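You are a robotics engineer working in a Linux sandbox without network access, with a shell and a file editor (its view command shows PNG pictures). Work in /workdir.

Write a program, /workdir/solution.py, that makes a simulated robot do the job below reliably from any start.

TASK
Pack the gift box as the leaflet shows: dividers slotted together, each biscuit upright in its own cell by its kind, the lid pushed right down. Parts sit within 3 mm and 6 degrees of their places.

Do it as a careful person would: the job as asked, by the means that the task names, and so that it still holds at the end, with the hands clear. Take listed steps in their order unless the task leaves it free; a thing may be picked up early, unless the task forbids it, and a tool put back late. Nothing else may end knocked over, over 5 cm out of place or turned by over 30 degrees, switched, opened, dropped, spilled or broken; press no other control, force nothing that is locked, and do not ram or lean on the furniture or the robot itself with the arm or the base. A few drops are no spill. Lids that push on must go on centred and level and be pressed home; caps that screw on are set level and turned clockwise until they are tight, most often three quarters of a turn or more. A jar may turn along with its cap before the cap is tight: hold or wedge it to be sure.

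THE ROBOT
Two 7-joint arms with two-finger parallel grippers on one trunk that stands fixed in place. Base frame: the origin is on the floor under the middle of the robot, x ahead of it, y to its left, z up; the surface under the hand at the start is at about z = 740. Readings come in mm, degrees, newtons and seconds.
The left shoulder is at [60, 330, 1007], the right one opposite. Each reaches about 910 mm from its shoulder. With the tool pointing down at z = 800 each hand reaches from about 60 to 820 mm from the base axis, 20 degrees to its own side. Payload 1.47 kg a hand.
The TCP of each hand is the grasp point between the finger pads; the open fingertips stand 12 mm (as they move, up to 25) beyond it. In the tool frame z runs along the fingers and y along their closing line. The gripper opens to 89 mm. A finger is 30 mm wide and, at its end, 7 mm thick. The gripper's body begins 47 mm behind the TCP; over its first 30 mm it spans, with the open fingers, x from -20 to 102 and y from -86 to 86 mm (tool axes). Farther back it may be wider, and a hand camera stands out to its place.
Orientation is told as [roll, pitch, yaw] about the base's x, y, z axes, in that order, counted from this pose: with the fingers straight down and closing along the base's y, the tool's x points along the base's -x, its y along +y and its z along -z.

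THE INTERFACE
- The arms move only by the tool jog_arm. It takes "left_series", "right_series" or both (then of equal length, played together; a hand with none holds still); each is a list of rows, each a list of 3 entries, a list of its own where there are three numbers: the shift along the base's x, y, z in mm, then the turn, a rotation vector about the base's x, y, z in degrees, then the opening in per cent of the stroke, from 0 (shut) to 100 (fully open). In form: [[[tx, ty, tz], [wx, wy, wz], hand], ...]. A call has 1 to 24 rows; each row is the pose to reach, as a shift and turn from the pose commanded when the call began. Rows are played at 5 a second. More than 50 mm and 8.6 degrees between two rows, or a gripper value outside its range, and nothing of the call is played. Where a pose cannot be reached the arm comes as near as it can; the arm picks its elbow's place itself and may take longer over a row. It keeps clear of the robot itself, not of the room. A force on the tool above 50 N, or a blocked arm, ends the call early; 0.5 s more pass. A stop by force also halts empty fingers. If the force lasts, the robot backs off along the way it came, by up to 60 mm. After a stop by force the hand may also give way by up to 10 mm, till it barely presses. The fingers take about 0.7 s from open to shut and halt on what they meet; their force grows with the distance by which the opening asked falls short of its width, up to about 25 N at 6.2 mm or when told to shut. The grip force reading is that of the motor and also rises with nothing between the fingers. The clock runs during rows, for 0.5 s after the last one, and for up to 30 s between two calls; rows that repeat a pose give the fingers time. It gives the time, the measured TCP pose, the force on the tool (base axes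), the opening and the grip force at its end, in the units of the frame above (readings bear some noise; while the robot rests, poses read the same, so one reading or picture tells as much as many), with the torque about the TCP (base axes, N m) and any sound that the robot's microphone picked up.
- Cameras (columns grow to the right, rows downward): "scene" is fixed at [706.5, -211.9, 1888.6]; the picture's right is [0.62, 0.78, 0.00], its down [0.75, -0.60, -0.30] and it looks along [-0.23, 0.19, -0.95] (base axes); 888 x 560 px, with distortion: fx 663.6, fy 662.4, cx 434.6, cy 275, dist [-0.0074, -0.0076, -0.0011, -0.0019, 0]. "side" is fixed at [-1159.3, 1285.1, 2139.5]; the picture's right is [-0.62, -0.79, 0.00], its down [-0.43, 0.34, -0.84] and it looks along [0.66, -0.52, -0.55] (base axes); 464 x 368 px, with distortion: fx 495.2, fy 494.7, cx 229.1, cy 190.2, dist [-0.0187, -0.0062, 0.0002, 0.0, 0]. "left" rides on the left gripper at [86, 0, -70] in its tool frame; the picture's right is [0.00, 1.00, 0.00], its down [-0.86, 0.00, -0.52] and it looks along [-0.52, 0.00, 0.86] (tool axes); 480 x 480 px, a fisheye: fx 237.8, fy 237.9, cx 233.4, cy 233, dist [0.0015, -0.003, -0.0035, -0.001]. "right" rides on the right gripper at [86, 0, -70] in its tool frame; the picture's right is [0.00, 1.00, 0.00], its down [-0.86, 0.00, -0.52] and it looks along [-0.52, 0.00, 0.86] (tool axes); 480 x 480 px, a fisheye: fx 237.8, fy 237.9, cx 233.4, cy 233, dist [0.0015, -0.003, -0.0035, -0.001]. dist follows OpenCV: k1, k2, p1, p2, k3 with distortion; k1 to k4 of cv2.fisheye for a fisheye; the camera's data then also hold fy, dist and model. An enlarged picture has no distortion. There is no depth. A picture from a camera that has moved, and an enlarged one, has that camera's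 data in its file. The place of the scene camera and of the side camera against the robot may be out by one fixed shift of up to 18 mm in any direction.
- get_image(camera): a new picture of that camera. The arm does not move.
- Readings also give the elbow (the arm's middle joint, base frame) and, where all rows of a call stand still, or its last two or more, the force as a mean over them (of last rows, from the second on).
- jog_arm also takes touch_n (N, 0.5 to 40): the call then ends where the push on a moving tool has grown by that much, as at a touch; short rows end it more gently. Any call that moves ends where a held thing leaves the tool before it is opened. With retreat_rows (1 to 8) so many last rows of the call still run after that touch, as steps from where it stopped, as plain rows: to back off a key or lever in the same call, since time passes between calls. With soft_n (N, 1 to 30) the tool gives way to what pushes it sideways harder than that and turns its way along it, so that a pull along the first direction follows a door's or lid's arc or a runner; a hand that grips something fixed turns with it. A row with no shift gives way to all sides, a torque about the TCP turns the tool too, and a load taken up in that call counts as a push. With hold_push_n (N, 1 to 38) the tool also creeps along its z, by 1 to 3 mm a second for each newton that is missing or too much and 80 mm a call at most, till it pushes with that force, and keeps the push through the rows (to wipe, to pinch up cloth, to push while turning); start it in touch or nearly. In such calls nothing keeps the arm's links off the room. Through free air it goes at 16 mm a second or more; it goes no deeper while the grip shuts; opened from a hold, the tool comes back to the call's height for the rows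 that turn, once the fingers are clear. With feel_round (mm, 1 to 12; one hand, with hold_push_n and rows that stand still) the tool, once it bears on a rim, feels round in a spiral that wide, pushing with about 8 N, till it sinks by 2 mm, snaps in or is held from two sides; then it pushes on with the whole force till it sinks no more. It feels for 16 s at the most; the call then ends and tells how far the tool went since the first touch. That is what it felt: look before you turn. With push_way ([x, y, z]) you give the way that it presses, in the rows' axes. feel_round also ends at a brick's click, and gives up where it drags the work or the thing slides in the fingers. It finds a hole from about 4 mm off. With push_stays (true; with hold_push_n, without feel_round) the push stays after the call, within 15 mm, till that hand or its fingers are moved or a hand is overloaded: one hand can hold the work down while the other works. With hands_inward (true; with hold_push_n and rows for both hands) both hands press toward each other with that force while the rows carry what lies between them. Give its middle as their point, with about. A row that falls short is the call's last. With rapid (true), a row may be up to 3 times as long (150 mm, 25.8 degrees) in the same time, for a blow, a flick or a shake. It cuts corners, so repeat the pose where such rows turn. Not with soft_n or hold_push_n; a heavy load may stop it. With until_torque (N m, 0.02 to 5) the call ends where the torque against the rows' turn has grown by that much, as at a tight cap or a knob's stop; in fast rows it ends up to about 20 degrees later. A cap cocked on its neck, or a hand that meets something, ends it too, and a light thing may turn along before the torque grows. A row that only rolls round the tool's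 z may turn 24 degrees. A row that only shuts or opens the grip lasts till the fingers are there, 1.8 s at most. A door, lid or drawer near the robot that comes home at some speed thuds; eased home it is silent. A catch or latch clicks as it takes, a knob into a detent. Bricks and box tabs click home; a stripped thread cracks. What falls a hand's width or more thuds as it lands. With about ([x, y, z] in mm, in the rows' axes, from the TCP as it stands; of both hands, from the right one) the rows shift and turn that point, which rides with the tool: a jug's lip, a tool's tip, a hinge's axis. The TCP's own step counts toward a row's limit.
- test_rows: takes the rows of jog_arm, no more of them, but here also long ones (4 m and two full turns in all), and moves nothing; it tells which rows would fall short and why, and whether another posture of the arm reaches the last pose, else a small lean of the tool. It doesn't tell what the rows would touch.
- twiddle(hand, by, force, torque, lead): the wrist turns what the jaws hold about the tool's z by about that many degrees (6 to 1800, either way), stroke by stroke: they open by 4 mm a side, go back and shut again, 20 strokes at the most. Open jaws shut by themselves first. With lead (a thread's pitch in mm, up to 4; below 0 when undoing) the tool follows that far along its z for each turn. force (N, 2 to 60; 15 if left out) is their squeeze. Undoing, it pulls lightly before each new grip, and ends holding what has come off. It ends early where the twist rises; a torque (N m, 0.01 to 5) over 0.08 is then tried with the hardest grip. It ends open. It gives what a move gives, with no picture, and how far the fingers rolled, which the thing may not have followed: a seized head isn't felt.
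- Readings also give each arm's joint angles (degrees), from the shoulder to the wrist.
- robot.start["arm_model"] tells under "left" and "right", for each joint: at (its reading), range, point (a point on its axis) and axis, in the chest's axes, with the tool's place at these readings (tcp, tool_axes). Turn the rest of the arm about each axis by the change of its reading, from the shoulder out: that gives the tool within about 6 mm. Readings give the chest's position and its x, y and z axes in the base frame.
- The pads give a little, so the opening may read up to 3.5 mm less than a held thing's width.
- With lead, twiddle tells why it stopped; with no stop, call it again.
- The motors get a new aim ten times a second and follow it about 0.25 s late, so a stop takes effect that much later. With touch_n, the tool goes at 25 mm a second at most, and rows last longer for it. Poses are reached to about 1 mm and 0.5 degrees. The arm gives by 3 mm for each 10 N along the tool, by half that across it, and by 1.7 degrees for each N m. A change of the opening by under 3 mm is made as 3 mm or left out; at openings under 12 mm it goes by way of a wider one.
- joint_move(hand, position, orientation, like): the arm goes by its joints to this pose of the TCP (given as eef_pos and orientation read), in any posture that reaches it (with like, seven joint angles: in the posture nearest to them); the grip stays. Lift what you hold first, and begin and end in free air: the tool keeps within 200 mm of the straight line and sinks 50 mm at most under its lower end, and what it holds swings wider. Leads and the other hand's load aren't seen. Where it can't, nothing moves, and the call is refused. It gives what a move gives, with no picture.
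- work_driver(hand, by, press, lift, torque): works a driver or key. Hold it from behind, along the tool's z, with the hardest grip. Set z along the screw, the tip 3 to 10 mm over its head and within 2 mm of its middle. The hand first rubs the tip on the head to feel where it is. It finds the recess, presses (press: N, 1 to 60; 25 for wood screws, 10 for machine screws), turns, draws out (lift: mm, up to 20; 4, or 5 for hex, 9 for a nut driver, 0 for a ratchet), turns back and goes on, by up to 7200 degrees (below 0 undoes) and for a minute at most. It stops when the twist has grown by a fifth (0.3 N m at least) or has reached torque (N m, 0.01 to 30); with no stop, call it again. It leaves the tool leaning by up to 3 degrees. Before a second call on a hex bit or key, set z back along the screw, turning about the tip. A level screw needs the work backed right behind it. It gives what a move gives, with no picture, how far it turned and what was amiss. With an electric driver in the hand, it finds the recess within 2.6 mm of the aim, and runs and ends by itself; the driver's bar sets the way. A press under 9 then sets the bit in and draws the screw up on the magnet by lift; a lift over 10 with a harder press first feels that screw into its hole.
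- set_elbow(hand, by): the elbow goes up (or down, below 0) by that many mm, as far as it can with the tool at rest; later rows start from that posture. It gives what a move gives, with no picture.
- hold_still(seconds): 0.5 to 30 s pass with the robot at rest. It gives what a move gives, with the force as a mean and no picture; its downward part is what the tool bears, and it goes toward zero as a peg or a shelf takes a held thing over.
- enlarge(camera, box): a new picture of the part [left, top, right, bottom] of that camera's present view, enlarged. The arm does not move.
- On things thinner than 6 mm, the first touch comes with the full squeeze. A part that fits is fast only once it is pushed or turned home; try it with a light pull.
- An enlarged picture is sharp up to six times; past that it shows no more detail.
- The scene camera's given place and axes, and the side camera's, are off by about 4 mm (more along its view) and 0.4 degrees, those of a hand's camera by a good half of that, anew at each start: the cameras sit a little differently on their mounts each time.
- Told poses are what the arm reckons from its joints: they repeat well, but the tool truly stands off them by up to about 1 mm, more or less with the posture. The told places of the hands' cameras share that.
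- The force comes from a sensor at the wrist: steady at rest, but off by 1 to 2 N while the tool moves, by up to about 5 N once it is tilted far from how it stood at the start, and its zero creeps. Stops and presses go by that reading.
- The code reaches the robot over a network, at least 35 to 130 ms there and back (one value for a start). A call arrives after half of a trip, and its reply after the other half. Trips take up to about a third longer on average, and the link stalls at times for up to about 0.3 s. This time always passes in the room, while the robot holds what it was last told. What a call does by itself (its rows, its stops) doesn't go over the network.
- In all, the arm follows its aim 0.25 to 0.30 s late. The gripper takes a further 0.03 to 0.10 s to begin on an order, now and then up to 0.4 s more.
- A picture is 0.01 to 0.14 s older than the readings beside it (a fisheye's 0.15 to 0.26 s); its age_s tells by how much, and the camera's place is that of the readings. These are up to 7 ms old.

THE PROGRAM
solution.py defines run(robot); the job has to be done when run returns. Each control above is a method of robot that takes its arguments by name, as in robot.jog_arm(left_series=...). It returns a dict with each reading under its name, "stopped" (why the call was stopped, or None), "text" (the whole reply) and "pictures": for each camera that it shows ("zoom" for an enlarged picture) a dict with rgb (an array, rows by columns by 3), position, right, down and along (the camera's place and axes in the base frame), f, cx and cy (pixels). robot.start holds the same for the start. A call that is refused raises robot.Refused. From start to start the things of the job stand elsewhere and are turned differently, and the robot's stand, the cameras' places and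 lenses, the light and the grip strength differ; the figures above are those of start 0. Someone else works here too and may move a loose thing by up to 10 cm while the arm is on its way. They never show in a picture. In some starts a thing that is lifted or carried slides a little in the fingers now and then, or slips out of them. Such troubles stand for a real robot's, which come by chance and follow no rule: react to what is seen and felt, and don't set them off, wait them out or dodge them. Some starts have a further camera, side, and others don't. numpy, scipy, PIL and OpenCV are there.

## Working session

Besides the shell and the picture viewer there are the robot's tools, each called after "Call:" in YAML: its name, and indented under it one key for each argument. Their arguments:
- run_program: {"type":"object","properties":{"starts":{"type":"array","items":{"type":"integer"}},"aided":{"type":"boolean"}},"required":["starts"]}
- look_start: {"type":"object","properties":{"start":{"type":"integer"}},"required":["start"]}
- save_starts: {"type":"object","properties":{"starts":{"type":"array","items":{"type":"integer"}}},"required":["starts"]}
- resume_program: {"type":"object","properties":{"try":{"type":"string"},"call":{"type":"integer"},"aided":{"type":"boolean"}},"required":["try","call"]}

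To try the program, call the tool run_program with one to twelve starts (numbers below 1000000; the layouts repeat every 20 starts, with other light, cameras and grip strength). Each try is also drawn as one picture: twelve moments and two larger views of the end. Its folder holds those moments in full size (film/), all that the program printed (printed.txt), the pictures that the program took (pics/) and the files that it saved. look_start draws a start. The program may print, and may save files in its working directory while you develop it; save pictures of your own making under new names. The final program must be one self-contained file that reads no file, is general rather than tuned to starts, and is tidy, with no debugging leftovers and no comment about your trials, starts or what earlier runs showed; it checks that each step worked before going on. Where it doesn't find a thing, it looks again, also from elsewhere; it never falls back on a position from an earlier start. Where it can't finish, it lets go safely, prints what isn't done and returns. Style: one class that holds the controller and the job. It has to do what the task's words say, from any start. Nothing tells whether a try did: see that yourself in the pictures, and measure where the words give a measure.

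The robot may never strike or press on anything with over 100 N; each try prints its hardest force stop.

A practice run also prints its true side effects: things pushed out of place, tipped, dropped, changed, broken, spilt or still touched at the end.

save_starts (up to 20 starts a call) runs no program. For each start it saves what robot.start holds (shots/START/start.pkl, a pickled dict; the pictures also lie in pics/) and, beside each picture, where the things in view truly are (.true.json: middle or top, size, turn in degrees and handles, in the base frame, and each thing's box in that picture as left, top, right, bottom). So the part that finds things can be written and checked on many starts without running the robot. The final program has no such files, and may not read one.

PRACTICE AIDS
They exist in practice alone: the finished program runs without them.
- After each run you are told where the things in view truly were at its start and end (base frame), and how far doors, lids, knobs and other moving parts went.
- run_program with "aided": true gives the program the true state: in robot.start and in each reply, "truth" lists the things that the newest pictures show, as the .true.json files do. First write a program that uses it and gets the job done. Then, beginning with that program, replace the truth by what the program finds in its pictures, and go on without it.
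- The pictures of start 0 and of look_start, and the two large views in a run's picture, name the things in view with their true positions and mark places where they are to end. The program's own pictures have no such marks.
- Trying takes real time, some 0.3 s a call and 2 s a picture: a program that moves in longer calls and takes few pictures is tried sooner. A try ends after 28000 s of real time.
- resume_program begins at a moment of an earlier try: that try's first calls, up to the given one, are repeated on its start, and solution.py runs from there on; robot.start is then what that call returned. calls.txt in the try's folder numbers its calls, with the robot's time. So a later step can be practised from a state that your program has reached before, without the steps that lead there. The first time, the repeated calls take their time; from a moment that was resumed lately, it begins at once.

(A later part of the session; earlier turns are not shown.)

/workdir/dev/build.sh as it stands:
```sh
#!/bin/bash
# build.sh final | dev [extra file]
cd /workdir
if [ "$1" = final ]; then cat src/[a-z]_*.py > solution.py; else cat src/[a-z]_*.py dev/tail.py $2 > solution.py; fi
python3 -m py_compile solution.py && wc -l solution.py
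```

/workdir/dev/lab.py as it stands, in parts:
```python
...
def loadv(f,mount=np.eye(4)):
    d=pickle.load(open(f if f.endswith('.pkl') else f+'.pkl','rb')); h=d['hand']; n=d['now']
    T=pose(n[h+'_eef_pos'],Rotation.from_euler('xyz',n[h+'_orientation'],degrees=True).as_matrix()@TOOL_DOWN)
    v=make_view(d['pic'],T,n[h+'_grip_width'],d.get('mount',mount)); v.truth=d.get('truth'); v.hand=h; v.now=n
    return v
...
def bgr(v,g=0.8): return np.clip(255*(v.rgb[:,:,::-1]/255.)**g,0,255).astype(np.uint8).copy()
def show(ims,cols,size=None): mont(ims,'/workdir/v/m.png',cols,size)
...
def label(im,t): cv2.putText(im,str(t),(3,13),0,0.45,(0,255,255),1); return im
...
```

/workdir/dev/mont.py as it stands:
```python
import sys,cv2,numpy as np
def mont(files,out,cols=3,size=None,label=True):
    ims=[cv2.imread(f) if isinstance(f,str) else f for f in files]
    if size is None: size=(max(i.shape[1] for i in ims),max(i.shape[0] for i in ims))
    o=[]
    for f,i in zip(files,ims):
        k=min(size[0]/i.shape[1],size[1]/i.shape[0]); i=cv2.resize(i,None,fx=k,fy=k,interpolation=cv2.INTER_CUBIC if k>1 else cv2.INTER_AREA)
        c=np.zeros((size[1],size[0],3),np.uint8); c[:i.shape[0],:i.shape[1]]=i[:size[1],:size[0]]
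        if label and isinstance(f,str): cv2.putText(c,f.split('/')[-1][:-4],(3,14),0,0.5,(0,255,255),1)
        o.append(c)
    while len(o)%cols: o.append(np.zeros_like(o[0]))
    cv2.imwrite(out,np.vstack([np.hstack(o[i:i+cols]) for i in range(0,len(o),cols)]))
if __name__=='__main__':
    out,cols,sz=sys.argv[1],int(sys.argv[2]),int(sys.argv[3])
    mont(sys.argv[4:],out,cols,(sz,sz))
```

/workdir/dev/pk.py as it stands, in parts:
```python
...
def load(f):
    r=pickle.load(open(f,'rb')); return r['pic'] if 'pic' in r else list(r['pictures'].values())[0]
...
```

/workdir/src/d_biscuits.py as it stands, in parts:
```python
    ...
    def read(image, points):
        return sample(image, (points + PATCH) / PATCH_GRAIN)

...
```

```bash
cd /workdir; sed -n 330,600p src/g_packer.py; cat dev/tail.py dev/lab.py
```

```text
    def insert_divider(self, hand, length, held, slot):
        """Puts a held divider into its slot in the box and makes sure that it is there. False if it fell."""
        for _ in range(8):
            goal = self.either_way(hand, self.box @ slot, inverse(held))
            turned = inverse(self.box) @ goal
            if not self.travel(hand, raised(goal, BOX[2] + 16) @ inverse(held)):
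                return False
            view = self.look(hand)
            if not self.see_box(hand, view):
                continue
            frame = fit_shape([view], divider_shape(length), view.tool @ held, (3, 0.5, 0, 0, 0, 0.3))
            if frame is not None:
                held = inverse(view.tool) @ frame
            if self.lower_divider(hand, length, held, self.box @ turned):
                self.grip(hand, 16)
                self.check_divider(hand, length, turned)
                return True
            if not self.holds(hand):
                return False
        raise RuntimeError('a divider does not go in')

    def lower_divider(self, hand, length, held, goal):
        """Dips one end under the rim first, sets it near the wall and then brings the rest down level."""
        rim, dip = RIM - FLOOR, np.degrees(12 / length)
        stages = [(-2, rim + 14, dip), (-2, rim + 10, dip), (-2, rim + 6, dip), (-2, rim + 2.5, dip), (0.5, rim + 2, dip),
                  (0.5, rim - 1, dip * 2 / 3), (0.5, rim - 4, dip / 3), (0.5, rim - 7, 0)]
        stages += [(0, height, 0) for height in np.arange(rim - 11, -7, -3.5)]
        self.play(hand, [goal @ twist(x, 0, z, 0, pitch) @ inverse(held) for x, z, pitch in stages], touch_n=5)
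        if not self.holds(hand) or (self.tool(hand) @ held)[2, 3] > FLOOR + 9:
            return False
        self.feel(hand, raised(self.tool(hand), -3), 5)
        return True

    def check_divider(self, hand, length, slot):
        """Makes sure by an oblique view that a divider is down in its slot, and presses it down if it isn't."""
        over = raised(self.box @ slot @ DIVIDER_GRIP, 65)
        for aside in (80, -80, 60, -60):
            view = self.look_from(hand, over @ twist(-30, aside))
            self.see_box(hand, view)
            goal = self.box @ slot
            frame = fit_shape([view], divider_shape(length), goal, (0, 2, 0, 0, 0, 1), (5, 3))
            ends = [(end * length / 2, 0, 0) for end in (1, -1)]
            if frame is not None and np.abs(apply(inverse(goal) @ frame, ends)[:, 1]).max() < 2.5:
                return
            if aside == -80:
                self.grip(hand, 0)
                for x in (0, length / 2 - 25, 25 - length / 2):
                    top = goal @ pose((x, 0, DIVIDER_HEIGHT + fingertip(0)), TOOL_DOWN)
                    self.travel(hand, raised(top, 45))
                    self.feel(hand, raised(top, -4), 8)
        raise RuntimeError('a divider does not sit in its slot')

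    # ------------------------------------------------------------ biscuits

    def pack_biscuits(self):
        for _ in range(40):
            hand, biscuit = self.find_biscuit(self.empty[0][0])
            place = biscuit.place
            biscuit = self.measure_biscuit(hand, biscuit)
            held = biscuit and self.take_biscuit(hand, biscuit)
            if held is None:
                self.misses.append(place)
            elif biscuit.axis[2] > 0.6:
                self.place_biscuit(hand, biscuit.kind, held)
            else:
                kind, held = self.turn_biscuit(hand, held)
                if held is not None:
                    hand = OTHER[hand]
                    self.place_biscuit(hand, kind, held)
            for arm in SIDE:
                self.put_back(arm)
            view = self.view_box(hand)
            self.empty = [(kind, cell) for kind, cell in self.empty if self.seated(view, kind, cell) is None]
            if not self.empty:
                return self.centre_biscuits(hand)
        raise RuntimeError(f'{len(self.empty)} cells are still empty')

    def seated(self, view, kind, cell):
        """Where a biscuit of this kind stands in a cell, or None if there is none."""
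        middle = apply(self.box, (*cell, SEATED - TABLE))
        biscuit = fit_biscuit([view], kind, middle, UP, np.diag([2.5, 2.5, 0]), 0, 6)
        return biscuit.place if biscuit.score > 0.42 and apart(biscuit.place, middle) < 7.5 else None

    def find_biscuit(self, kind):
        """A loose biscuit of this kind or else one that hides its kind, and the hand to take it with."""
        def missed(place):
            return sum(apart(place, miss) < 20 for miss in self.misses)

        others = []
        for hand, view in self.look_round('left', 'right'):
            found = [(sort, place) for sort, place in seek_biscuits(view) if self.is_loose(view, place)]
            self.loose = [place for _, place in found]
            for sort, place in sorted(found, key=lambda thing: (missed(thing[1]), apart(thing[1], view.eye))):
                if sort in (kind, None) and missed(place) < 4:
                    ray = unit(place - view.eye) * 6
                    biscuit = fit_biscuit([view], sort, place, UP if sort else -UP, np.vstack([np.eye(3)[:2] * 3, ray]), 0, 5)
                    if biscuit.score > 0.3 and sort and not missed(place):
                        return hand, biscuit
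                    if biscuit.score > 0.3:
                        others.append((missed(place) - biscuit.score, hand, biscuit, self.loose))
            if others and view.tool[1, 3] < 300:
                break
        if not others:
            raise RuntimeError(f'a {kind} biscuit is not to be seen')
        _, hand, biscuit, self.loose = min(others, key=lambda other: other[0])
        return hand, biscuit

    def is_loose(self, view, place):
        """Whether a place is on the table, and neither on the leaflet nor in a filled cell."""
        filled = [apply(self.box, (*cell, 0)) for kind in CELLS for cell in CELLS[kind] if (kind, cell) not in self.empty]
        return (place[0] > 190 and all(apart(place, cell) > 15 for cell in filled)
                and not covers(self.leaflet, view.eye, place))

    def best_grip(self, hand, biscuit):
        """The tool's pose for taking a biscuit; for one far away the tool leans."""
        frame = standing_on(biscuit.place, biscuit.axis)
        grip = BISCUIT_GRIP if biscuit.axis[2] > 0.6 else CUP_GRIP if biscuit.axis[2] < -0.6 else FLANK_GRIP
        obstacles = [rim_points(self.box, BOX, (20, BOX[2])), rim_points(level(*biscuit.place[:2], TRAY - 12), (22, 22), (0,))]
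        obstacles += [other + np.pad(AROUND[::2] * 21, ((0, 0), (0, 1))) for other in self.loose
                      if apart(other, biscuit.place) > 30]
        if grip is FLANK_GRIP:
            return min((frame @ level(0, 0, 0, yaw) @ grip for yaw in range(0, 360, 5)), key=lambda tool: tool[2, 2])
        for lean in (0, 15, 30, 45):
            leaned = twist(about_y=lean * np.sign(biscuit.axis[2])) @ grip
            best = self.easiest(hand, [frame @ level(0, 0, 0, yaw) @ leaned for yaw in range(0, 360, 10)], 58, obstacles)
            if not overreach(hand, raised(best, 50)):
                break
        return best

    def measure_biscuit(self, hand, biscuit):
        """Looks at a biscuit from close by and from three sides; returns its pose, or None."""
        self.opening[hand] = 58
        over = raised(self.best_grip(hand, biscuit), 45)
        asides = [self.easiest(hand, [raised(over, 10) @ twist(x, side * y) for x, y in ((0, 120), (40, 100), (0, 50))], 58)
                  for side in (1, -1)]
        views = [self.look_from(hand, goal) for goal in asides + [over]]
        return size_up_biscuit(views, biscuit)

    def take_biscuit(self, hand, biscuit):
        """Takes a biscuit; returns its frame in the tool's, or None."""
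        grip = self.best_grip(hand, biscuit)
        self.travel(hand, grip @ twist(z=-45))
        if not (self.close_in(hand, grip) and self.pinch(hand, 40)):
            self.grip(hand, 58)
            return None
        across = self.tool(hand)[:3, 1]
        return self.lift(hand, pose(biscuit.place, np.column_stack(
            [unit(np.cross(across, biscuit.axis)), across, unit(biscuit.axis - across * (across @ biscuit.axis))])))

    def turn_biscuit(self, giver, held):
        """The other hand takes over a biscuit by its top; returns its kind and its frame in that tool's."""
        taker = OTHER[giver]
        grip = self.meet(giver, held, [level(0, 0, 0, yaw) @ BISCUIT_GRIP for yaw in (90, 270)], 58)
        part, kind = self.tool(giver) @ held, None
        if grip is not None:
            view = self.look(taker)
            fits = [fit_biscuit([view], sort, part[:3, 3], part[:3, 2], np.diag([2, 2, 0]) @ part[:3, :3].T, 0) for sort in CELLS]
            seen = max(fits, key=lambda biscuit: biscuit.score)
            if seen.score > 0.3:
                part[:3, 3], kind = seen.place, seen.kind
        gripped = kind and self.close_in(taker, part @ grip) and self.pinch(taker, 40)
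        return kind, self.pass_over(giver, part, gripped)

    def place_biscuit(self, hand, kind, held):
        """Lowers a biscuit into an empty cell of its kind, as far as the fingers can go, and lets it go."""
        cells = [cell for sort, cell in self.empty if sort == kind]
        for cell in cells[:1] * 3:
            at_end, at_side = abs(cell[0]) > 60, abs(cell[1]) > 30
            turns = (0, 90, 180, 270) if at_end == at_side else (0, 180) if at_end else (90, 270)
            tips = apply(inverse(held), [(x, 0, fingertip(self.width(hand))) for x in (15, -15)])[:, 2].min()
            height = (RIM if at_end and at_side else FLOOR + DIVIDER_HEIGHT) + 1.5 - tips
            goal = self.easiest(hand, [self.box @ level(*cell, height - TABLE, turn) @ inverse(held) for turn in turns], 50)
            turned = inverse(self.box) @ goal
            if not self.travel(hand, raised(goal, SEATED + 55 - height)):
                return
            if self.see_box(hand, self.look(hand)):
                goal = self.box @ turned
                if self.move(hand, raised(goal, SEATED + 42 - height)) and self.feel(hand, goal):
                    self.grip(hand, 47)
                    self.rise(hand)
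                if not self.holds(hand):
                    return

    def centre_biscuits(self, hand):
        """Measures the biscuits row by row, and draws each that is off to the middle of its cell."""
        self.opening[hand] = 0
        for x in (-76.5, -25.5, 25.5, 76.5):
            for _ in range(5):
                view = self.view_box(hand, (x, 0), 870)
                places = [(self.seated(view, kind, cell), apply(self.box, (*cell, SEATED - TABLE)))
                          for kind in CELLS for cell in CELLS[kind] if cell[0] == x]
                off = [(place, middle) for place, middle in places if place is not None and apart(place, middle) > 1.6]
                if not off and all(place is not None for place, _ in places):
                    break
                for place, middle in off:
                    self.drag_biscuit(hand, place, middle)
            else:
                print('Not done: a biscuit may be off the middle of its cell.')

    def drag_biscuit(self, hand, place, goal):
        """Rests the shut fingertips lightly on a biscuit's top and slides it to the goal."""
        top = downward(*place[:2], SEATED + BISCUIT_HALF_HEIGHT + fingertip(0), tool_yaw(self.tool(hand)))
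        self.travel(hand, raised(top, 25))
        if self.feel(hand, raised(top, 2.5), 3):
            self.play(hand, [self.tool(hand)] * 4, hold_push_n=3)
            start = self.tool(hand)
            self.play(hand, [level(*(goal - place) * share) @ start for share in (0.25, 0.5, 0.75, 1, 1)], hold_push_n=3)
        self.move(hand, raised(self.tool(hand), 25), 6)

    # ------------------------------------------------------------ lid

    def pack_lid(self):
        for _ in range(6):
            self.opening['right'] = 40
            self.view_box('right')
            held = self.fetch_lid('right')
            if held is not None and self.put_lid_on('right', held):
                return
        raise RuntimeError('the lid does not go on')

    def fetch_lid(self, hand):
        """Takes the lid by its bow; returns its frame in the tool's, or None."""
        for _, view in self.look_round(hand):
            lid = seek_frame(view, lid=True)
            if lid is not None:
                break
        else:
            raise RuntimeError('the lid is not to be seen')
        lid = self.measure_lid(hand, self.either_way(hand, lid, LID_GRIP))
        if lid is None:
            return None
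        if self.close_in(hand, lid @ LID_GRIP):
            self.grip(hand, 0)
        if not self.holds(hand) or not 12 < self.width(hand) < 24:
            self.grip(hand, 40)
            return None
        return self.lift(hand, lid, CARRY + 15)

    def measure_lid(self, hand, lid):
        views = [self.look_from(hand, lid @ LID_GRIP @ twist(x, 0, z)) for x, z in ((-60, -110), (0, -45))]
        return fit_shape(views, LID_SHAPE, lid, (10, 10, 5, 2, 2, 5))

    def put_lid_on(self, hand, held):
        """Sets the lid on the box and presses it home. False if it fell, or doesn't sit afterwards."""
        for _ in range(6):
            goal = self.either_way(hand, self.box @ level(0, 0, BOX[2] + 2.5 - LID[2]), inverse(held))
            if not self.travel(hand, raised(goal, 45) @ inverse(held)):
                return False
            view = self.look(hand)
            lid = fit_shape([view], LID_SHAPE, view.tool @ held, (3, 1, 3, 0.3, 2, 1))
            if lid is not None:
                held = inverse(view.tool) @ lid
            self.move(hand, raised(goal, 28) @ inverse(held), 20)
            self.feel(hand, raised(goal, -6) @ inverse(held), 5)
            if not self.holds(hand):
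                return False
            if (self.tool(hand) @ held)[2, 3] < goal[2, 3] + 6:
                self.feel(hand, raised(self.tool(hand), -8), 12)
                self.grip(hand, 40)
                lid = self.measure_lid(hand, goal)
                return lid is not None and near(lid, goal, 5, 2) and lid[2, 3] < goal[2, 3] + 2.5
            self.find_box(hand, load=held)
        raise RuntimeError('the lid does not go on')


def run(robot):
    Packer(robot).pack()


# ======================= development only =======================
import pickle as _pk, functools as _ft, sys as _sys, traceback as _tb
np.set_printoptions(suppress=True, precision=2, linewidth=200)
_LOG = open('log.txt', 'w', buffering=1)
_P = [None]
def _log(*a): print('%6.1f' % _P[0].now['time'], *a, file=_LOG)
def _fmt(x):
    if isinstance(x, np.ndarray) and x.shape == (4, 4):
        return 'T(%.1f %.1f %.1f|%.1f t%.1f)' % (*x[:3, 3], heading(x) if x[2, 2] > 0.01 else tool_yaw(x), np.degrees(np.arccos(min(1, abs(x[2, 2])))))
    if isinstance(x, SimpleNamespace):
        if hasattr(x, 'rgb'): return 'v%s' % getattr(x, 'n', '?')
        if hasattr(x, 'score'): return 'B(%s %s t%.0f s%.2f)' % (x.kind, x.place.round(1), angle_between(x.axis, UP), x.score)
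        if hasattr(x, 'half'): return 'S%d' % (2 * x.half[0])
    if isinstance(x, (list, tuple)): return '[' + ' '.join(_fmt(y) for y in x[:14]) + ']'
    if isinstance(x, np.ndarray): return str(x.round(1)).replace('\n', '') if x.size < 10 else 'arr'
    if isinstance(x, float): return '%.2f' % x
    return str(x)
def _wrap(f, name, method, enter=True):
    @_ft.wraps(f)
    def g(*a, **k):
        b = a[1:] if method else a
        if enter: _log('>', name, *map(_fmt, b))
        r = f(*a, **k)
        _log('<' if enter else ' ', name, *([] if enter else map(_fmt, b[:3])), '=', _fmt(r))
        return r
    return g
_QUIET = set('tool width holds play way move feel grip rise travel stops park easiest either_way look look_round effort close_in lift look_from look_down look_over view_box pack is_loose seated best_grip pinch put_back'.split())
for _n, _f in list(vars(Packer).items()):
    if callable(_f) and not _n.startswith('_') and _n not in _QUIET: setattr(Packer, _n, _wrap(_f, _n, True))
for _n in ('fit_shape', 'fit_biscuit', 'seek_frame', 'seek_biscuits', 'seek_strips'):
    globals()[_n] = _wrap(globals()[_n], _n, False, False)
_fm = fit_mount
def fit_mount(*a):
    r = _fm(*a); _log('  mount', r[0][:3, 3], Rotation.from_matrix(r[0][:3, :3]).as_rotvec(degrees=True), _fmt(r[1]), round(r[2], 2)); return r
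class _Robot:
    def __init__(s, r): s.r = r; s.start = r.start; s.Refused = r.Refused; s.pic = None; s.calls = 0
    def __getattr__(s, n):
        def g(**k):
            s.calls += 1
            r = getattr(s.r, n)(**k)
            if n == 'get_image': s.pic = r
            if n in ('jog_arm', 'joint_move'):
                h = k.get('hand') or ('left' if 'left_series' in k else 'right')
                snd = [l[:90] for l in r['text'].split('\n') if any(w in l for w in ('thud', 'click', 'crack', 'short'))]
                if r['stopped'] or snd or 'touch_n' in k:
                    _log('  call', s.calls, h, r[h + '_eef_pos'], r[h + '_orientation'], 'F', r[h + '_force'], 'M', r[h + '_moment'], 'w', r[h + '_grip_width'], (r['stopped'] or '')[:120], *snd)
            return r
        return g
_look = Packer.look
_N = [0]
_LAST = {}
def _inhand(s, hand, r):
    if not s.holds(hand) or not r.get('truth'): return []
    T = s.tool(hand)
    t = min(r['truth'], key=lambda t: np.linalg.norm(t['centre'] - apply(T, (0, 0, 28))))
    return ['HELD', t['name'][:9], apply(inverse(T), t['centre']).round(1), 'yaw', round(wrap(t['yaw'] - tool_yaw(T), 180), 1), 'tilt', t['tilt'], 'F', s.now[hand + '_gripper_force']]
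def _look2(s, hand):
    v = _look(s, hand); _N[0] += 1; v.n = _N[0]; r = s.robot.pic
    _pk.dump(dict(pic=r['pictures'][hand], truth=r.get('truth'), now={k: x for k, x in s.now.items() if k.startswith(hand)}, hand=hand, mount=s.mount[hand], box=s.box), open('v%d.pkl' % v.n, 'wb'))
    _log('  look v%d' % v.n, 'call', s.robot.calls, hand, _fmt(v.tool), 'w', s.width(hand), 'J3 %.0f' % s.now[hand + '_joint angles'][2], *_inhand(s, hand, r))
    return v
Packer.look = _look2
def _new(robot):
    p = Packer(_Robot(robot)); _P[0] = p
    return p
def run(robot):
    p = _new(robot)
    try: p.pack()
    except Exception: _tb.print_exc(); _log(_tb.format_exc())
import glob,pickle,sys,time
sys.path.insert(0,'/workdir/dev')
from mont import mont
for f in sorted(glob.glob('/workdir/src/[a-f]_*.py')): exec(compile(open(f).read(),f,'exec'),globals())
np.set_printoptions(suppress=True,precision=2,linewidth=220)
def rundir(s): return sorted(glob.glob(f'/workdir/runs/*_start{s}'))[-1]
def loadv(f,mount=np.eye(4)):
    d=pickle.load(open(f if f.endswith('.pkl') else f+'.pkl','rb')); h=d['hand']; n=d['now']
    T=pose(n[h+'_eef_pos'],Rotation.from_euler('xyz',n[h+'_orientation'],degrees=True).as_matrix()@TOOL_DOWN)
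    v=make_view(d['pic'],T,n[h+'_grip_width'],d.get('mount',mount)); v.truth=d.get('truth'); v.hand=h; v.now=n
    return v
def coll(s,name): return loadv(glob.glob(f'/workdir/runs/01[012]_start{s}')[0]+'/'+name)
def bgr(v,g=0.8): return np.clip(255*(v.rgb[:,:,::-1]/255.)**g,0,255).astype(np.uint8).copy()
def show(ims,cols,size=None): mont(ims,'/workdir/v/m.png',cols,size)
def dots(im,uv,col,k=1,r=1):
    for p in np.reshape(uv,(-1,2)): cv2.circle(im,(int((p[0]+.5)*k*16-8),int((p[1]+.5)*k*16-8)),int(r*16),col,-1,cv2.LINE_AA,4)
def label(im,t): cv2.putText(im,str(t),(3,13),0,0.45,(0,255,255),1); return im
def overlay(v,form,frame,k=1,reach=3):
    im=cv2.resize(bgr(v),None,fx=k,fy=k,interpolation=cv2.INTER_CUBIC)
    P,_,_=outline(form,apply(inverse(frame),v.eye)); dots(im,project(v,apply(frame,P)),(255,0,0),k,0.8)
    t=trace(v,form,frame,reach)
    if len(t.rays): dots(im,project(v,v.eye+100*t.rays@v.camera[:3,:3].T),(0,255,0),k,0.8)
    return im
def old(f,T=None,w=38,mount=np.eye(4)):
    d=pickle.load(open(f+'.pkl','rb')); pic=list(d['pictures'].values())[0]
    R=Rotation.from_matrix(np.column_stack([pic['right'],pic['down'],pic['along']])).as_matrix()
    v=make_view(pic,pose(pic['position'],R)@inverse(pose(CAMERA_PLACE,CAMERA_AXES)),w,mount); v.truth=d.get('truth'); return v
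def patch(v,c,half=40,g=0.4):
    a=unit(np.subtract(c,v.eye)); r=unit(np.cross(v.camera[:3,1],a)); d=np.cross(a,r)
    s=np.arange(-half,half,g); return sample(v.rgb,project(v,np.array(c)+s[None,:,None]*r+s[:,None,None]*d))
```

```bash
cd /workdir; dev/build.sh dev
```

```text
1250 solution.py
```

Call:
run_program:
  starts: [44,56,46]
  aided: true

```text
start 44: the program ran to its end; ended at 191 s after 117 calls; force stops 0; side effects: none; picture: runs/021_start44/film.png
truly, at the start (base frame, mm): gift box middle [452.0, 55.0, 761.0], turned -101.0 degrees; long divider middle [305.0, -240.0, 762.0], turned -90.0 degrees; long divider middle [336.0, -240.0, 762.0], turned -90.0 degrees; short divider middle [367.0, -240.0, 762.0], turned -90.0 degrees; short divider middle [398.0, -240.0, 762.0], turned -90.0 degrees; short divider middle [429.0, -240.0, 762.0], turned -90.0 degrees; chocolate sandwich biscuit middle [296.0, 421.0, 766.0], turned 87.0 degrees; vanilla sandwich biscuit middle [346.0, 333.0, 766.0], turned 74.0 degrees; pistachio sandwich biscuit middle [304.0, 207.0, 766.0], turned 28.0 degrees; chocolate sandwich biscuit middle [405.0, 443.0, 766.0], turned -36.0 degrees; vanilla sandwich biscuit middle [413.0, 340.0, 766.0], turned -179.0 degrees; pistachio sandwich biscuit middle [421.0, 274.0, 766.0], turned -12.0 degrees; pistachio sandwich biscuit middle [487.0, 253.0, 766.0], turned -133.0 degrees; vanilla sandwich biscuit middle [489.0, 338.0, 766.0], turned -110.0 degrees; chocolate sandwich biscuit middle [488.0, 466.0, 766.0], turned 34.0 degrees; pistachio sandwich biscuit middle [589.0, 264.0, 766.0], turned 101.0 degrees
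truly, at the end (base frame, mm): gift box middle [453.0, 55.0, 761.0], turned -101.0 degrees; long divider middle [478.0, 50.0, 756.0], turned -101.0 degrees; long divider middle [428.0, 59.0, 756.0], turned -101.0 degrees; short divider middle [367.0, -240.0, 762.0], turned -90.0 degrees; short divider middle [398.0, -240.0, 762.0], turned -90.0 degrees; short divider middle [433.0, -240.0, 772.0], turned -89.0 degrees; chocolate sandwich biscuit middle [296.0, 421.0, 766.0], turned 87.0 degrees; vanilla sandwich biscuit middle [346.0, 333.0, 766.0], turned 74.0 degrees; pistachio sandwich biscuit middle [304.0, 207.0, 766.0], turned 28.0 degrees; chocolate sandwich biscuit middle [405.0, 443.0, 766.0], turned -36.0 degrees; vanilla sandwich biscuit middle [413.0, 340.0, 766.0], turned -179.0 degrees; pistachio sandwich biscuit middle [421.0, 274.0, 766.0], turned -12.0 degrees; pistachio sandwich biscuit middle [487.0, 253.0, 766.0], turned -133.0 degrees; vanilla sandwich biscuit middle [489.0, 338.0, 766.0], turned -110.0 degrees; chocolate sandwich biscuit middle [488.0, 466.0, 766.0], turned 34.0 degrees; pistachio sandwich biscuit middle [589.0, 264.0, 766.0], turned 101.0 degrees
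Not done: dividers, biscuits, lid (a divider does not go in).

start 56: the program ran to its end; ended at 1622 s after 1188 calls; force stops 0; side effects: none; picture: runs/021_start56/film.png
truly, at the start (base frame, mm): gift box middle [538.0, 48.0, 761.0], turned 163.0 degrees; long divider middle [355.0, -240.0, 762.0], turned -90.0 degrees; long divider middle [386.0, -240.0, 762.0], turned -90.0 degrees; short divider middle [417.0, -240.0, 762.0], turned -90.0 degrees; short divider middle [448.0, -240.0, 762.0], turned -90.0 degrees; short divider middle [479.0, -240.0, 762.0], turned -90.0 degrees; chocolate sandwich biscuit middle [373.0, 479.0, 766.0], turned -87.0 degrees; vanilla sandwich biscuit middle [371.0, 303.0, 766.0], turned 156.0 degrees; pistachio sandwich biscuit middle [402.0, 213.0, 766.0], turned -119.0 degrees; chocolate sandwich biscuit middle [466.0, 445.0, 766.0], turned -31.0 degrees; vanilla sandwich biscuit middle [477.0, 340.0, 766.0], turned -178.0 degrees; pistachio sandwich biscuit middle [477.0, 255.0, 766.0], turned -155.0 degrees; pistachio sandwich biscuit middle [569.0, 222.0, 766.0], turned 124.0 degrees; vanilla sandwich biscuit middle [553.0, 340.0, 766.0], turned -109.0 degrees; chocolate sandwich biscuit middle [581.0, 460.0, 766.0], turned -32.0 degrees; pistachio sandwich biscuit middle [649.0, 219.0, 766.0], turned 99.0 degrees
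truly, at the end (base frame, mm): gift box middle [540.0, 48.0, 761.0], turned 163.0 degrees; long divider middle [548.0, 73.0, 756.0], turned -17.0 degrees; long divider middle [533.0, 23.0, 756.0], turned -17.0 degrees; short divider middle [541.0, 48.0, 756.0], turned -107.0 degrees; short divider middle [491.0, 63.0, 756.0], turned -107.0 degrees; short divider middle [590.0, 33.0, 756.0], turned -107.0 degrees; chocolate sandwich biscuit middle [600.0, -23.0, 760.0], turned -116.0 degrees; vanilla sandwich biscuit middle [383.0, 300.0, 766.0], turned 154.0 degrees; pistachio sandwich biscuit middle [402.0, 213.0, 766.0], turned -119.0 degrees; chocolate sandwich biscuit middle [453.0, 23.0, 760.0], turned -67.0 degrees; vanilla sandwich biscuit middle [469.0, 78.0, 764.0], turned -31.0 degrees; pistachio sandwich biscuit middle [477.0, 255.0, 766.0], turned -155.0 degrees; pistachio sandwich biscuit middle [574.0, 224.0, 766.0], turned 125.0 degrees; vanilla sandwich biscuit middle [469.0, 52.0, 787.0], turned 7.0 degrees; chocolate sandwich biscuit middle [484.0, 121.0, 760.0], turned -67.0 degrees; pistachio sandwich biscuit middle [649.0, 219.0, 766.0], turned 99.0 degrees
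Not done: biscuits, lid (the left hand cannot get to [839. 403. 853.]).

start 46: the program ran to its end; ended at 738 s after 515 calls; force stops 0; side effects: none; picture: runs/021_start46/film.png
truly, at the start (base frame, mm): gift box middle [503.0, 29.0, 761.0], turned -178.0 degrees; long divider middle [353.0, -212.0, 762.0], turned -92.0 degrees; long divider middle [384.0, -213.0, 762.0], turned -92.0 degrees; short divider middle [415.0, -214.0, 762.0], turned -92.0 degrees; short divider middle [446.0, -215.0, 762.0], turned -92.0 degrees; short divider middle [477.0, -216.0, 762.0], turned -92.0 degrees; chocolate sandwich biscuit middle [349.0, 418.0, 766.0], turned -82.0 degrees; vanilla sandwich biscuit middle [417.0, 322.0, 766.0], turned 85.0 degrees; pistachio sandwich biscuit middle [392.0, 140.0, 756.0], turned -139.0 degrees; chocolate sandwich biscuit middle [474.0, 406.0, 766.0], turned -76.0 degrees; vanilla sandwich biscuit middle [477.0, 340.0, 766.0], turned -178.0 degrees; pistachio sandwich biscuit middle [476.0, 239.0, 766.0], turned -117.0 degrees; pistachio sandwich biscuit middle [543.0, 232.0, 766.0], turned -99.0 degrees; vanilla sandwich biscuit middle [556.0, 314.0, 766.0], turned 48.0 degrees; chocolate sandwich biscuit middle [547.0, 451.0, 766.0], turned -173.0 degrees; pistachio sandwich biscuit middle [647.0, 138.0, 756.0], turned 68.0 degrees
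truly, at the end (base frame, mm): gift box middle [506.0, 24.0, 761.0], turned -178.0 degrees; long divider middle [508.0, -1.0, 756.0], turned 2.0 degrees; long divider middle [506.0, 51.0, 756.0], turned 2.0 degrees; short divider middle [507.0, 25.0, 756.0], turned -88.0 degrees; short divider middle [558.0, 27.0, 756.0], turned -88.0 degrees; short divider middle [455.0, 23.0, 756.0], turned -89.0 degrees; chocolate sandwich biscuit middle [585.0, -22.0, 760.0], turned -92.0 degrees; vanilla sandwich biscuit middle [429.0, 21.0, 760.0], turned 7.0 degrees; pistachio sandwich biscuit middle [531.0, 26.0, 760.0], turned -137.0 degrees; chocolate sandwich biscuit middle [582.0, 79.0, 760.0], turned -72.0 degrees; vanilla sandwich biscuit middle [582.0, 28.0, 760.0], turned 137.0 degrees; pistachio sandwich biscuit middle [479.0, 75.0, 760.0], turned -55.0 degrees; pistachio sandwich biscuit middle [535.0, -26.0, 760.0], turned -75.0 degrees; vanilla sandwich biscuit middle [530.0, 77.0, 760.0], turned 59.0 degrees; chocolate sandwich biscuit middle [428.0, 72.0, 760.0], turned 177.0 degrees; pistachio sandwich biscuit middle [482.0, 24.0, 760.0], turned 23.0 degrees
Not done: a biscuit may be off the middle of its cell.
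```

```bash
cd /workdir; cat runs/021_start44/log.txt | cut -c1-220 | sed -n '20,200p'
```

```text
  30.2 < calibrate = None
  30.2 > calibrate right
  39.4   look v7 call 20 right T(452.6 56.5 960.4|-0.3 t0.1) w 88.8 J3 1
  42.7   look v8 call 22 right T(452.6 55.3 864.8|-90.8 t0.4) w 88.8 J3 -11
  45.9   look v9 call 24 right T(453.1 56.7 960.1|179.4 t0.3) w 88.8 J3 -24
  49.2   look v10 call 26 right T(452.7 55.6 864.5|89.9 t0.3) w 88.8 J3 -36
  49.2   mount [ 1.29 -0.96 -3.75] [-0.15  0.33  0.02] T(452.4 55.1 740.0|79.5 t0.0) 0.98
  49.2 < calibrate = None
  49.2 < get_ready = None
  49.2 > pack_dividers
  49.2 > fetch_divider right 204.00
  55.0 > lift_elbow right T(420.0 -356.0 1060.0|-90.0 t0.0)
  57.3 < lift_elbow = True
  57.3   look v11 call 29 right T(420.5 -356.4 1059.8|-90.0 t0.1) w 50.0 J3 -1
  57.3   seek_strips v11 774.00 = [[204.00 14.96 T(308.5 -241.5 774.0|90.7 t0.0)] [204.00 12.00 T(339.0 -242.2 774.0|90.0 t0.0)] [153.00 10.50 T(368.2 -241.5 774.0|90.0 t0.0)] [153.00 7.50 T(398.2 -240.7 774.0|90.0 t0.0)
  57.3   fit_shape [v11] S204 T(339.0 -242.2 750.0|90.0 t0.0) = T(335.9 -243.0 750.0|90.2 t0.0)
  57.3 > take_divider right 204.00 T(335.9 -243.0 750.0|90.2 t0.0)
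  59.7   look v12 call 31 right T(335.5 -256.6 830.3|-90.0 t0.2) w 20.0 J3 10
  59.7   fit_shape [v12] S204 T(335.9 -243.0 750.0|-89.8 t0.0) = T(335.9 -240.0 750.0|-89.8 t0.0)
  62.1   call 34 right [335.7, -240.0, 784.8] [0.1, -0.1, -90.0] F [0.0, 0.2, 0.1] M [-0.02, -0.01, 0.0] w 20.0 
  66.7 < take_divider = T(0.1 0.0 34.8|0.0 t0.0)
  66.7 < fetch_divider = T(0.1 0.0 34.8|0.0 t0.0)
  66.7 > insert_divider right 204.00 T(0.1 0.0 34.8|0.0 t0.0) T(0.0 25.5 4.0|0.0 t0.0)
  69.0   look v13 call 38 right T(427.4 60.6 836.1|-100.5 t0.2) w 2.4 J3 27 HELD long divi [ 0.3 -0.5 22.1] yaw -0.5 tilt 0 F 25.5
  69.0 > see_box right v13
  69.0   fit_shape [v13] S212 T(452.4 55.1 740.0|79.5 t0.0) = T(452.0 55.4 740.0|79.5 t0.0)
  69.0 < see_box = True
  69.0   fit_shape [v13] S204 T(427.5 60.7 801.3|-100.5 t0.2) = T(426.9 60.8 801.3|-100.4 t0.2)
  69.0 > lower_divider right 204.00 T(0.0 -0.6 34.8|-0.1 t0.0) T(427.0 60.1 744.0|-100.5 t0.0)
  69.0   call 39 right [428.0, 59.4, 779.0] [-0.1, 0.0, -101.0] F [0.1, 0.4, 0.7] M [0.03, -0.02, 0.0] w 2.4 stopped in row 18 (right hand): the force on the tool changed by as much as was asked; the commanded pose now l
  73.8   call 40 right [428.0, 59.4, 779.0] [-0.1, 0.0, -101.0] F [0.0, 0.1, 0.3] M [-0.05, 0.01, 0.0] w 2.4 stopped in row 2 (right hand): the force on the tool changed by as much as was asked; the commanded pose now li
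  74.9 < lower_divider = True
  76.0 > check_divider right 204.00 T(0.0 25.5 4.0|-180.0 t0.0)
  78.8   look v14 call 44 right T(500.5 15.5 844.3|-100.7 t0.1) w 16.0 J3 24
  78.8 > see_box right v14
  78.8   fit_shape [v14] S212 T(452.0 55.4 740.0|79.5 t0.0) = T(452.9 54.2 740.0|79.4 t0.0)
  78.8 < see_box = True
  78.8   fit_shape [v14] S204 T(427.9 58.9 744.0|-100.6 t0.0) = T(428.0 58.9 744.0|-101.0 t0.0)
  78.8 < check_divider = None
  78.8 < insert_divider = True
  78.8 > fetch_divider right 204.00
  82.0   look v15 call 46 right T(420.1 -356.0 1059.9|-89.9 t0.4) w 50.0 J3 2
  82.0   seek_strips v15 774.00 = [[204.00 13.50 T(308.8 -242.3 774.0|90.0 t0.0)] [153.00 10.50 T(368.8 -241.6 774.0|90.0 t0.0)] [153.00 9.00 T(398.1 -240.8 774.0|90.0 t0.0)] [153.00 6.00 T(428.1 -241.6 774.0|90.0 t0.0)]
  82.0   fit_shape [v15] S204 T(308.8 -242.3 750.0|90.0 t0.0) = T(305.1 -241.2 750.0|90.2 t0.0)
  82.0 > take_divider right 204.00 T(305.1 -241.2 750.0|90.2 t0.0)
  84.7   look v16 call 48 right T(304.6 -255.0 830.4|-89.8 t0.2) w 20.0 J3 16
  84.7   fit_shape [v16] S204 T(305.1 -241.2 750.0|-89.8 t0.0) = T(304.6 -240.3 750.0|-89.8 t0.0)
  87.1   call 51 right [304.4, -240.1, 785.6] [0.1, 0.2, -89.9] F [-0.1, 0.1, 0.2] M [-0.01, -0.02, 0.01] w 20.0 
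  91.7 < take_divider = T(0.0 0.0 34.9|0.0 t0.0)
  91.7 < fetch_divider = T(0.0 0.0 34.9|0.0 t0.0)
  91.7 > insert_divider right 204.00 T(0.0 0.0 34.9|0.0 t0.0) T(0.0 -25.5 4.0|0.0 t0.0)
  94.4   look v17 call 55 right T(479.0 49.7 836.3|-100.8 t0.3) w 2.4 J3 30 HELD long divi [-0.6  0.1 22.3] yaw -0.2 tilt 0 F 24.6
  94.4 > see_box right v17
  94.4   fit_shape [v17] S212 T(452.9 54.2 740.0|79.4 t0.0) = T(453.2 54.3 740.0|79.3 t0.0)
  94.4 < see_box = True
  94.4   fit_shape [v17] S204 T(479.0 49.5 801.4|-100.8 t0.3) = T(478.6 49.2 801.4|-100.7 t0.3)
  94.4 > lower_divider right 204.00 T(-0.4 -0.3 34.9|-0.1 t0.0) T(478.2 49.6 744.0|-100.7 t0.0)
  94.4   call 56 right [478.5, 50.4, 778.6] [0.0, 0.0, -100.8] F [-0.2, -0.2, 0.7] M [0.05, -0.02, 0.02] w 2.4 stopped in row 18 (right hand): the force on the tool changed by as much as was asked; the commanded pose now
  99.3   call 57 right [478.3, 49.9, 778.6] [0.0, 0.0, -100.8] F [0.0, 0.1, 0.5] M [0.06, -0.03, -0.01] w 2.4 stopped in row 2 (right hand): the force on the tool changed by as much as was asked; the commanded pose now l
 100.4 < lower_divider = True
 101.5 > check_divider right 204.00 T(-0.0 -25.5 4.0|-180.0 t0.0)
 104.4   look v18 call 61 right T(551.9 4.8 843.2|-100.8 t0.0) w 16.0 J3 27
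 104.4 > see_box right v18
 104.4   fit_shape [v18] S212 T(453.2 54.3 740.0|79.3 t0.0) = T(452.4 54.0 740.0|79.4 t0.0)
 104.4 < see_box = True
 104.4   fit_shape [v18] S204 T(477.5 49.3 744.0|-100.6 t0.0) = T(478.0 49.2 744.0|-100.7 t0.0)
 104.4 < check_divider = None
 104.4 < insert_divider = True
 104.4 > fetch_divider right 153.00
 107.6   look v19 call 63 right T(419.5 -356.4 1060.4|-89.9 t0.0) w 50.0 J3 9
 107.6   seek_strips v19 774.00 = [[153.00 9.00 T(368.3 -241.8 774.0|90.0 t0.0)] [153.00 9.00 T(398.3 -241.8 774.0|90.0 t0.0)] [153.00 6.00 T(428.3 -240.3 774.0|90.0 t0.0)]]
 107.6   fit_shape [v19] S153 T(428.3 -240.3 750.0|90.0 t0.0) = T(429.1 -240.4 750.0|89.9 t0.0)
 107.6 > take_divider right 153.00 T(429.1 -240.4 750.0|89.9 t0.0)
 110.3   look v20 call 65 right T(429.2 -279.2 830.3|-89.8 t0.1) w 20.0 J3 20
 110.3   fit_shape [v20] S153 T(429.1 -240.4 750.0|-90.1 t0.0) = T(428.4 -240.5 750.0|-89.7 t0.0)
 112.8   call 68 right [428.7, -240.7, 785.3] [0.1, 0.1, -89.8] F [0.1, 0.1, 0.2] M [-0.01, 0.01, 0.0] w 20.0 
 116.1   call 70 right [428.7, -240.8, 841.6] [0.1, 0.1, -89.9] F [-0.1, 0.1, 0.0] M [0.0, -0.01, 0.0] w 0.0 stopped in row 4 (right hand): the held thing left the tool; the commanded pose is now the measured one
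 117.7 < take_divider = None
 117.7 < fetch_divider = None
 117.7 > fetch_divider right 153.00
 119.9   look v21 call 72 right T(419.8 -355.9 1059.7|-89.8 t0.0) w 50.0 J3 7
 119.9   seek_strips v21 774.00 = [[153.00 10.50 T(367.5 -242.1 774.0|90.0 t0.0)] [153.00 6.16 T(431.2 -243.6 774.0|91.5 t0.0)] [153.00 9.00 T(396.8 -241.4 774.0|90.0 t0.0)]]
 119.9   fit_shape [v21] S153 T(431.2 -243.6 750.0|91.5 t0.0) = T(431.7 -244.8 750.0|91.7 t0.0)
 119.9 > take_divider right 153.00 T(431.7 -244.8 750.0|91.7 t0.0)
 122.3   look v22 call 74 right T(432.9 -283.6 830.7|-88.3 t0.1) w 20.0 J3 17
 122.3   fit_shape [v22] S153 T(431.7 -244.8 750.0|-88.3 t0.0) = T(432.5 -252.2 750.0|-88.6 t0.0)
 125.5   call 77 right [432.4, -252.4, 785.3] [-0.1, 0.0, -88.8] F [0.0, 0.0, 0.1] M [0.01, -0.01, 0.0] w 20.0 
 130.3 < take_divider = T(0.1 0.0 35.4|0.0 t0.0)
 130.3 < fetch_divider = T(0.1 0.0 35.4|0.0 t0.0)
 130.3 > insert_divider right 153.00 T(0.1 0.0 35.4|0.0 t0.0) T(0.0 0.0 4.0|90.0 t0.0)
 133.2   look v23 call 81 right T(452.9 53.9 837.0|-10.7 t0.1) w 2.4 J3 33 HELD short div [10.1  0.2 13. ] yaw -0.3 tilt 0 F 24.7
 133.2 > see_box right v23
 133.2   fit_shape [v23] S212 T(452.4 54.0 740.0|79.4 t0.0) = T(453.2 54.2 740.0|79.4 t0.0)
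 133.2 < see_box = True
 133.2   fit_shape [v23] S153 T(452.7 53.9 801.6|-10.7 t0.1) = None
 133.2 > lower_divider right 153.00 T(0.1 0.0 35.4|0.0 t0.0) T(453.2 54.2 744.0|-10.6 t0.0)
 133.2   call 82 right [453.8, 53.8, 806.7] [0.0, 0.1, -10.4] F [0.0, 0.0, 0.5] M [0.02, 0.06, 0.0] w 2.4 stopped in row 11 (right hand): the force on the tool changed by as much as was asked; the commanded pose now lies
 136.4 < lower_divider = False
 138.7   look v24 call 85 right T(453.3 54.1 837.6|-10.4 t0.1) w 2.4 J3 35 HELD short div [10.5  0.  13.6] yaw 0.4 tilt 0 F 24.9
 138.7 > see_box right v24
 138.7   fit_shape [v24] S212 T(453.2 54.2 740.0|79.4 t0.0) = T(453.1 54.4 740.0|79.4 t0.0)
 138.7 < see_box = True
 138.7   fit_shape [v24] S153 T(453.1 54.1 802.2|-10.4 t0.1) = None
 138.7 > lower_divider right 153.00 T(0.1 0.0 35.4|0.0 t0.0) T(453.1 54.4 744.0|-10.6 t0.0)
 138.7   call 86 right [453.7, 55.0, 807.0] [0.2, -0.2, -10.9] F [-0.1, 0.1, 0.4] M [0.01, 0.03, -0.01] w 2.4 stopped in row 11 (right hand): the force on the tool changed by as much as was asked; the commanded pose now 
 141.9 < lower_divider = False
 144.3   look v25 call 89 right T(453.7 54.8 837.0|-10.4 t0.2) w 2.4 J3 35 HELD short div [ 9.7 -0.5 13. ] yaw 0.4 tilt 1 F 24.7
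 144.3 > see_box right v25
 144.3   fit_shape [v25] S212 T(453.1 54.4 740.0|79.4 t0.0) = T(453.2 54.4 740.0|79.5 t0.0)
 144.3 < see_box = True
 144.3   fit_shape [v25] S153 T(453.4 54.8 801.6|-10.4 t0.2) = None
 144.3 > lower_divider right 153.00 T(0.1 0.0 35.4|0.0 t0.0) T(453.2 54.4 744.0|-10.5 t0.0)
 144.3   call 90 right [454.2, 54.1, 805.9] [-0.1, -0.2, -10.4] F [-0.2, 0.0, 0.8] M [0.04, 0.1, -0.01] w 2.4 stopped in row 12 (right hand): the force on the tool changed by as much as was asked; the commanded pose now 
 147.7 < lower_divider = False
 150.1   look v26 call 93 right T(453.3 54.4 837.3|-10.9 t0.2) w 2.4 J3 35 HELD short div [10.5 -0.4 13.3] yaw -0.1 tilt 1 F 24.3
 150.1 > see_box right v26
 150.1   fit_shape [v26] S212 T(453.2 54.4 740.0|79.5 t0.0) = T(453.1 54.5 740.0|79.4 t0.0)
 150.1 < see_box = True
 150.1   fit_shape [v26] S153 T(453.3 54.3 801.9|-10.9 t0.2) = None
 150.1 > lower_divider right 153.00 T(0.1 0.0 35.4|0.0 t0.0) T(453.1 54.5 744.0|-10.6 t0.0)
 150.1   call 94 right [453.2, 54.8, 805.3] [0.2, 0.0, -10.4] F [-0.1, 0.1, 0.5] M [0.0, 0.05, 0.0] w 2.4 stopped in row 11 (right hand): the force on the tool changed by as much as was asked; the commanded pose now lies
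 153.3 < lower_divider = False
 155.7   look v27 call 97 right T(453.8 54.8 836.8|-10.4 t0.2) w 2.4 J3 35 HELD short div [10.   0.4 12.8] yaw 0.4 tilt 1 F 24.5
 155.7 > see_box right v27
 155.7   fit_shape [v27] S212 T(453.1 54.5 740.0|79.4 t0.0) = T(453.3 54.2 740.0|79.4 t0.0)
 155.7 < see_box = True
 155.7   fit_shape [v27] S153 T(453.7 54.9 801.4|-10.4 t0.2) = None
 155.7 > lower_divider right 153.00 T(0.1 0.0 35.4|0.0 t0.0) T(453.3 54.2 744.0|-10.6 t0.0)
 155.7   call 98 right [453.4, 53.8, 804.7] [-0.1, -0.2, -10.9] F [-0.1, -0.1, -0.1] M [0.02, -0.02, 0.0] w 2.4 stopped in row 12 (right hand): the force on the tool changed by as much as was asked; the commanded pose no
 158.9 < lower_divider = False
 161.2   look v28 call 101 right T(453.6 54.7 837.4|-10.4 t0.4) w 2.4 J3 35 HELD short div [ 9.9  0.4 12.4] yaw 0.4 tilt 2 F 24.6
 161.2 > see_box right v28
 161.2   fit_shape [v28] S212 T(453.3 54.2 740.0|79.4 t0.0) = T(453.3 54.3 740.0|79.4 t0.0)
 161.2 < see_box = True
 161.2   fit_shape [v28] S153 T(453.5 55.0 802.0|-10.4 t0.4) = None
 161.2 > lower_divider right 153.00 T(0.1 0.0 35.4|0.0 t0.0) T(453.3 54.3 744.0|-10.6 t0.0)
 161.2   call 102 right [453.8, 54.2, 803.1] [-0.1, 0.0, -10.7] F [0.0, -0.1, 0.1] M [0.02, 0.0, 0.0] w 2.4 stopped in row 12 (right hand): the force on the tool changed by as much as was asked; the commanded pose now li
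 164.7 < lower_divider = False
 167.0   look v29 call 105 right T(453.2 54.0 837.7|-10.6 t0.1) w 2.4 J3 35 HELD short div [ 9.4  0.3 12.7] yaw -0.4 tilt 4 F 24.9
 167.0 > see_box right v29
 167.0   fit_shape [v29] S212 T(453.3 54.3 740.0|79.4 t0.0) = T(453.2 54.4 740.0|79.5 t0.0)
 167.0 < see_box = True
 167.0   fit_shape [v29] S153 T(453.0 54.0 802.3|-10.6 t0.1) = None
 167.0 > lower_divider right 153.00 T(0.1 0.0 35.4|0.0 t0.0) T(453.2 54.4 744.0|-10.5 t0.0)
 167.0   call 106 right [453.8, 54.6, 801.8] [0.1, -0.2, -10.6] F [0.1, 0.0, 0.3] M [0.01, 0.01, 0.0] w 2.4 stopped in row 12 (right hand): the force on the tool changed by as much as was asked; the commanded pose now li
 170.5 < lower_divider = False
 172.8   look v30 call 109 right T(453.8 54.1 837.9|-10.1 t0.2) w 2.4 J3 35 HELD short div [ 9.9  0.2 11.9] yaw 0.1 tilt 4 F 25.1
 172.8 > see_box right v30
 172.8   fit_shape [v30] S212 T(453.2 54.4 740.0|79.5 t0.0) = T(453.3 54.2 740.0|79.5 t0.0)
 172.8 < see_box = True
 172.8   fit_shape [v30] S153 T(453.5 54.1 802.5|-10.1 t0.2) = None
 172.8 > lower_divider right 153.00 T(0.1 0.0 35.4|0.0 t0.0) T(453.3 54.2 744.0|-10.5 t0.0)
 172.8   call 110 right [453.9, 54.3, 801.7] [-0.2, -0.3, -10.6] F [0.1, 0.0, -0.1] M [0.01, 0.02, -0.01] w 2.4 stopped in row 12 (right hand): the force on the tool changed by as much as was asked; the commanded pose no
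 176.3 < lower_divider = False
 182.4   call 114 right [433.1, -251.4, 789.5] [0.0, 0.3, -88.9] F [0.1, 0.2, 0.0] M [-0.01, 0.02, -0.01] w 2.4 stopped in row 16 (right hand): the force on the tool changed by as much as was asked; the commanded pose no
```

```bash
cd /workdir; cat > dev/s1.py <<'E'
exec(open('/workdir/dev/lab.py').read())
d=sys.argv[1]; ims=[]
for n in sys.argv[2:]:
    v=loadv(f'/workdir/runs/{d}/v{n}'); ims.append(label(bgr(v),n))
show(ims,min(len(ims),3))
E
python3 dev/s1.py 021_start44 20 21 22 23; python3 - <<'E'
import pickle
for n in (19,21,22):
    d=pickle.load(open(f'/workdir/runs/021_start44/v{n}.pkl','rb'))
    for t in d['truth']:
        if 'div' in t['name']: print(n,t)
E
```

```text
19 {'name': 'long divider', 'centre': [478.0, 50.0, 756.0], 'size': [204.0, 3.0, 24.0], 'yaw': -101.0, 'tilt': 0, 'foot_top_z': [744.0, 768.0]}
19 {'name': 'long divider', 'centre': [428.0, 59.0, 756.0], 'size': [204.0, 3.0, 24.0], 'yaw': -101.0, 'tilt': 0, 'foot_top_z': [744.0, 768.0]}
19 {'name': 'short divider', 'centre': [367.0, -240.0, 762.0], 'size': [153.0, 3.0, 24.0], 'yaw': -90.0, 'tilt': 0, 'foot_top_z': [750.0, 774.0]}
19 {'name': 'short divider', 'centre': [398.0, -240.0, 762.0], 'size': [153.0, 3.0, 24.0], 'yaw': -90.0, 'tilt': 0, 'foot_top_z': [750.0, 774.0]}
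19 {'name': 'short divider', 'centre': [429.0, -240.0, 762.0], 'size': [153.0, 3.0, 24.0], 'yaw': -90.0, 'tilt': 0, 'foot_top_z': [750.0, 774.0]}
21 {'name': 'long divider', 'centre': [478.0, 50.0, 756.0], 'size': [204.0, 3.0, 24.0], 'yaw': -101.0, 'tilt': 0, 'foot_top_z': [744.0, 768.0]}
21 {'name': 'long divider', 'centre': [428.0, 59.0, 756.0], 'size': [204.0, 3.0, 24.0], 'yaw': -101.0, 'tilt': 0, 'foot_top_z': [744.0, 768.0]}
21 {'name': 'short divider', 'centre': [367.0, -240.0, 762.0], 'size': [153.0, 3.0, 24.0], 'yaw': -90.0, 'tilt': 0, 'foot_top_z': [750.0, 774.0]}
21 {'name': 'short divider', 'centre': [398.0, -240.0, 762.0], 'size': [153.0, 3.0, 24.0], 'yaw': -90.0, 'tilt': 0, 'foot_top_z': [750.0, 774.0]}
21 {'name': 'short divider', 'centre': [432.0, -242.0, 772.0], 'size': [153.0, 3.0, 24.0], 'yaw': -89.0, 'tilt': 0, 'foot_top_z': [760.0, 784.0]}
22 {'name': 'long divider', 'centre': [478.0, 50.0, 756.0], 'size': [204.0, 3.0, 24.0], 'yaw': -101.0, 'tilt': 0, 'foot_top_z': [744.0, 768.0]}
22 {'name': 'long divider', 'centre': [428.0, 59.0, 756.0], 'size': [204.0, 3.0, 24.0], 'yaw': -101.0, 'tilt': 0, 'foot_top_z': [744.0, 768.0]}
22 {'name': 'short divider', 'centre': [367.0, -240.0, 762.0], 'size': [153.0, 3.0, 24.0], 'yaw': -90.0, 'tilt': 0, 'foot_top_z': [750.0, 774.0]}
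22 {'name': 'short divider', 'centre': [398.0, -240.0, 762.0], 'size': [153.0, 3.0, 24.0], 'yaw': -90.0, 'tilt': 0, 'foot_top_z': [750.0, 774.0]}
22 {'name': 'short divider', 'centre': [432.0, -242.0, 772.0], 'size': [153.0, 3.0, 24.0], 'yaw': -89.0, 'tilt': 0, 'foot_top_z': [760.0, 784.0]}
```

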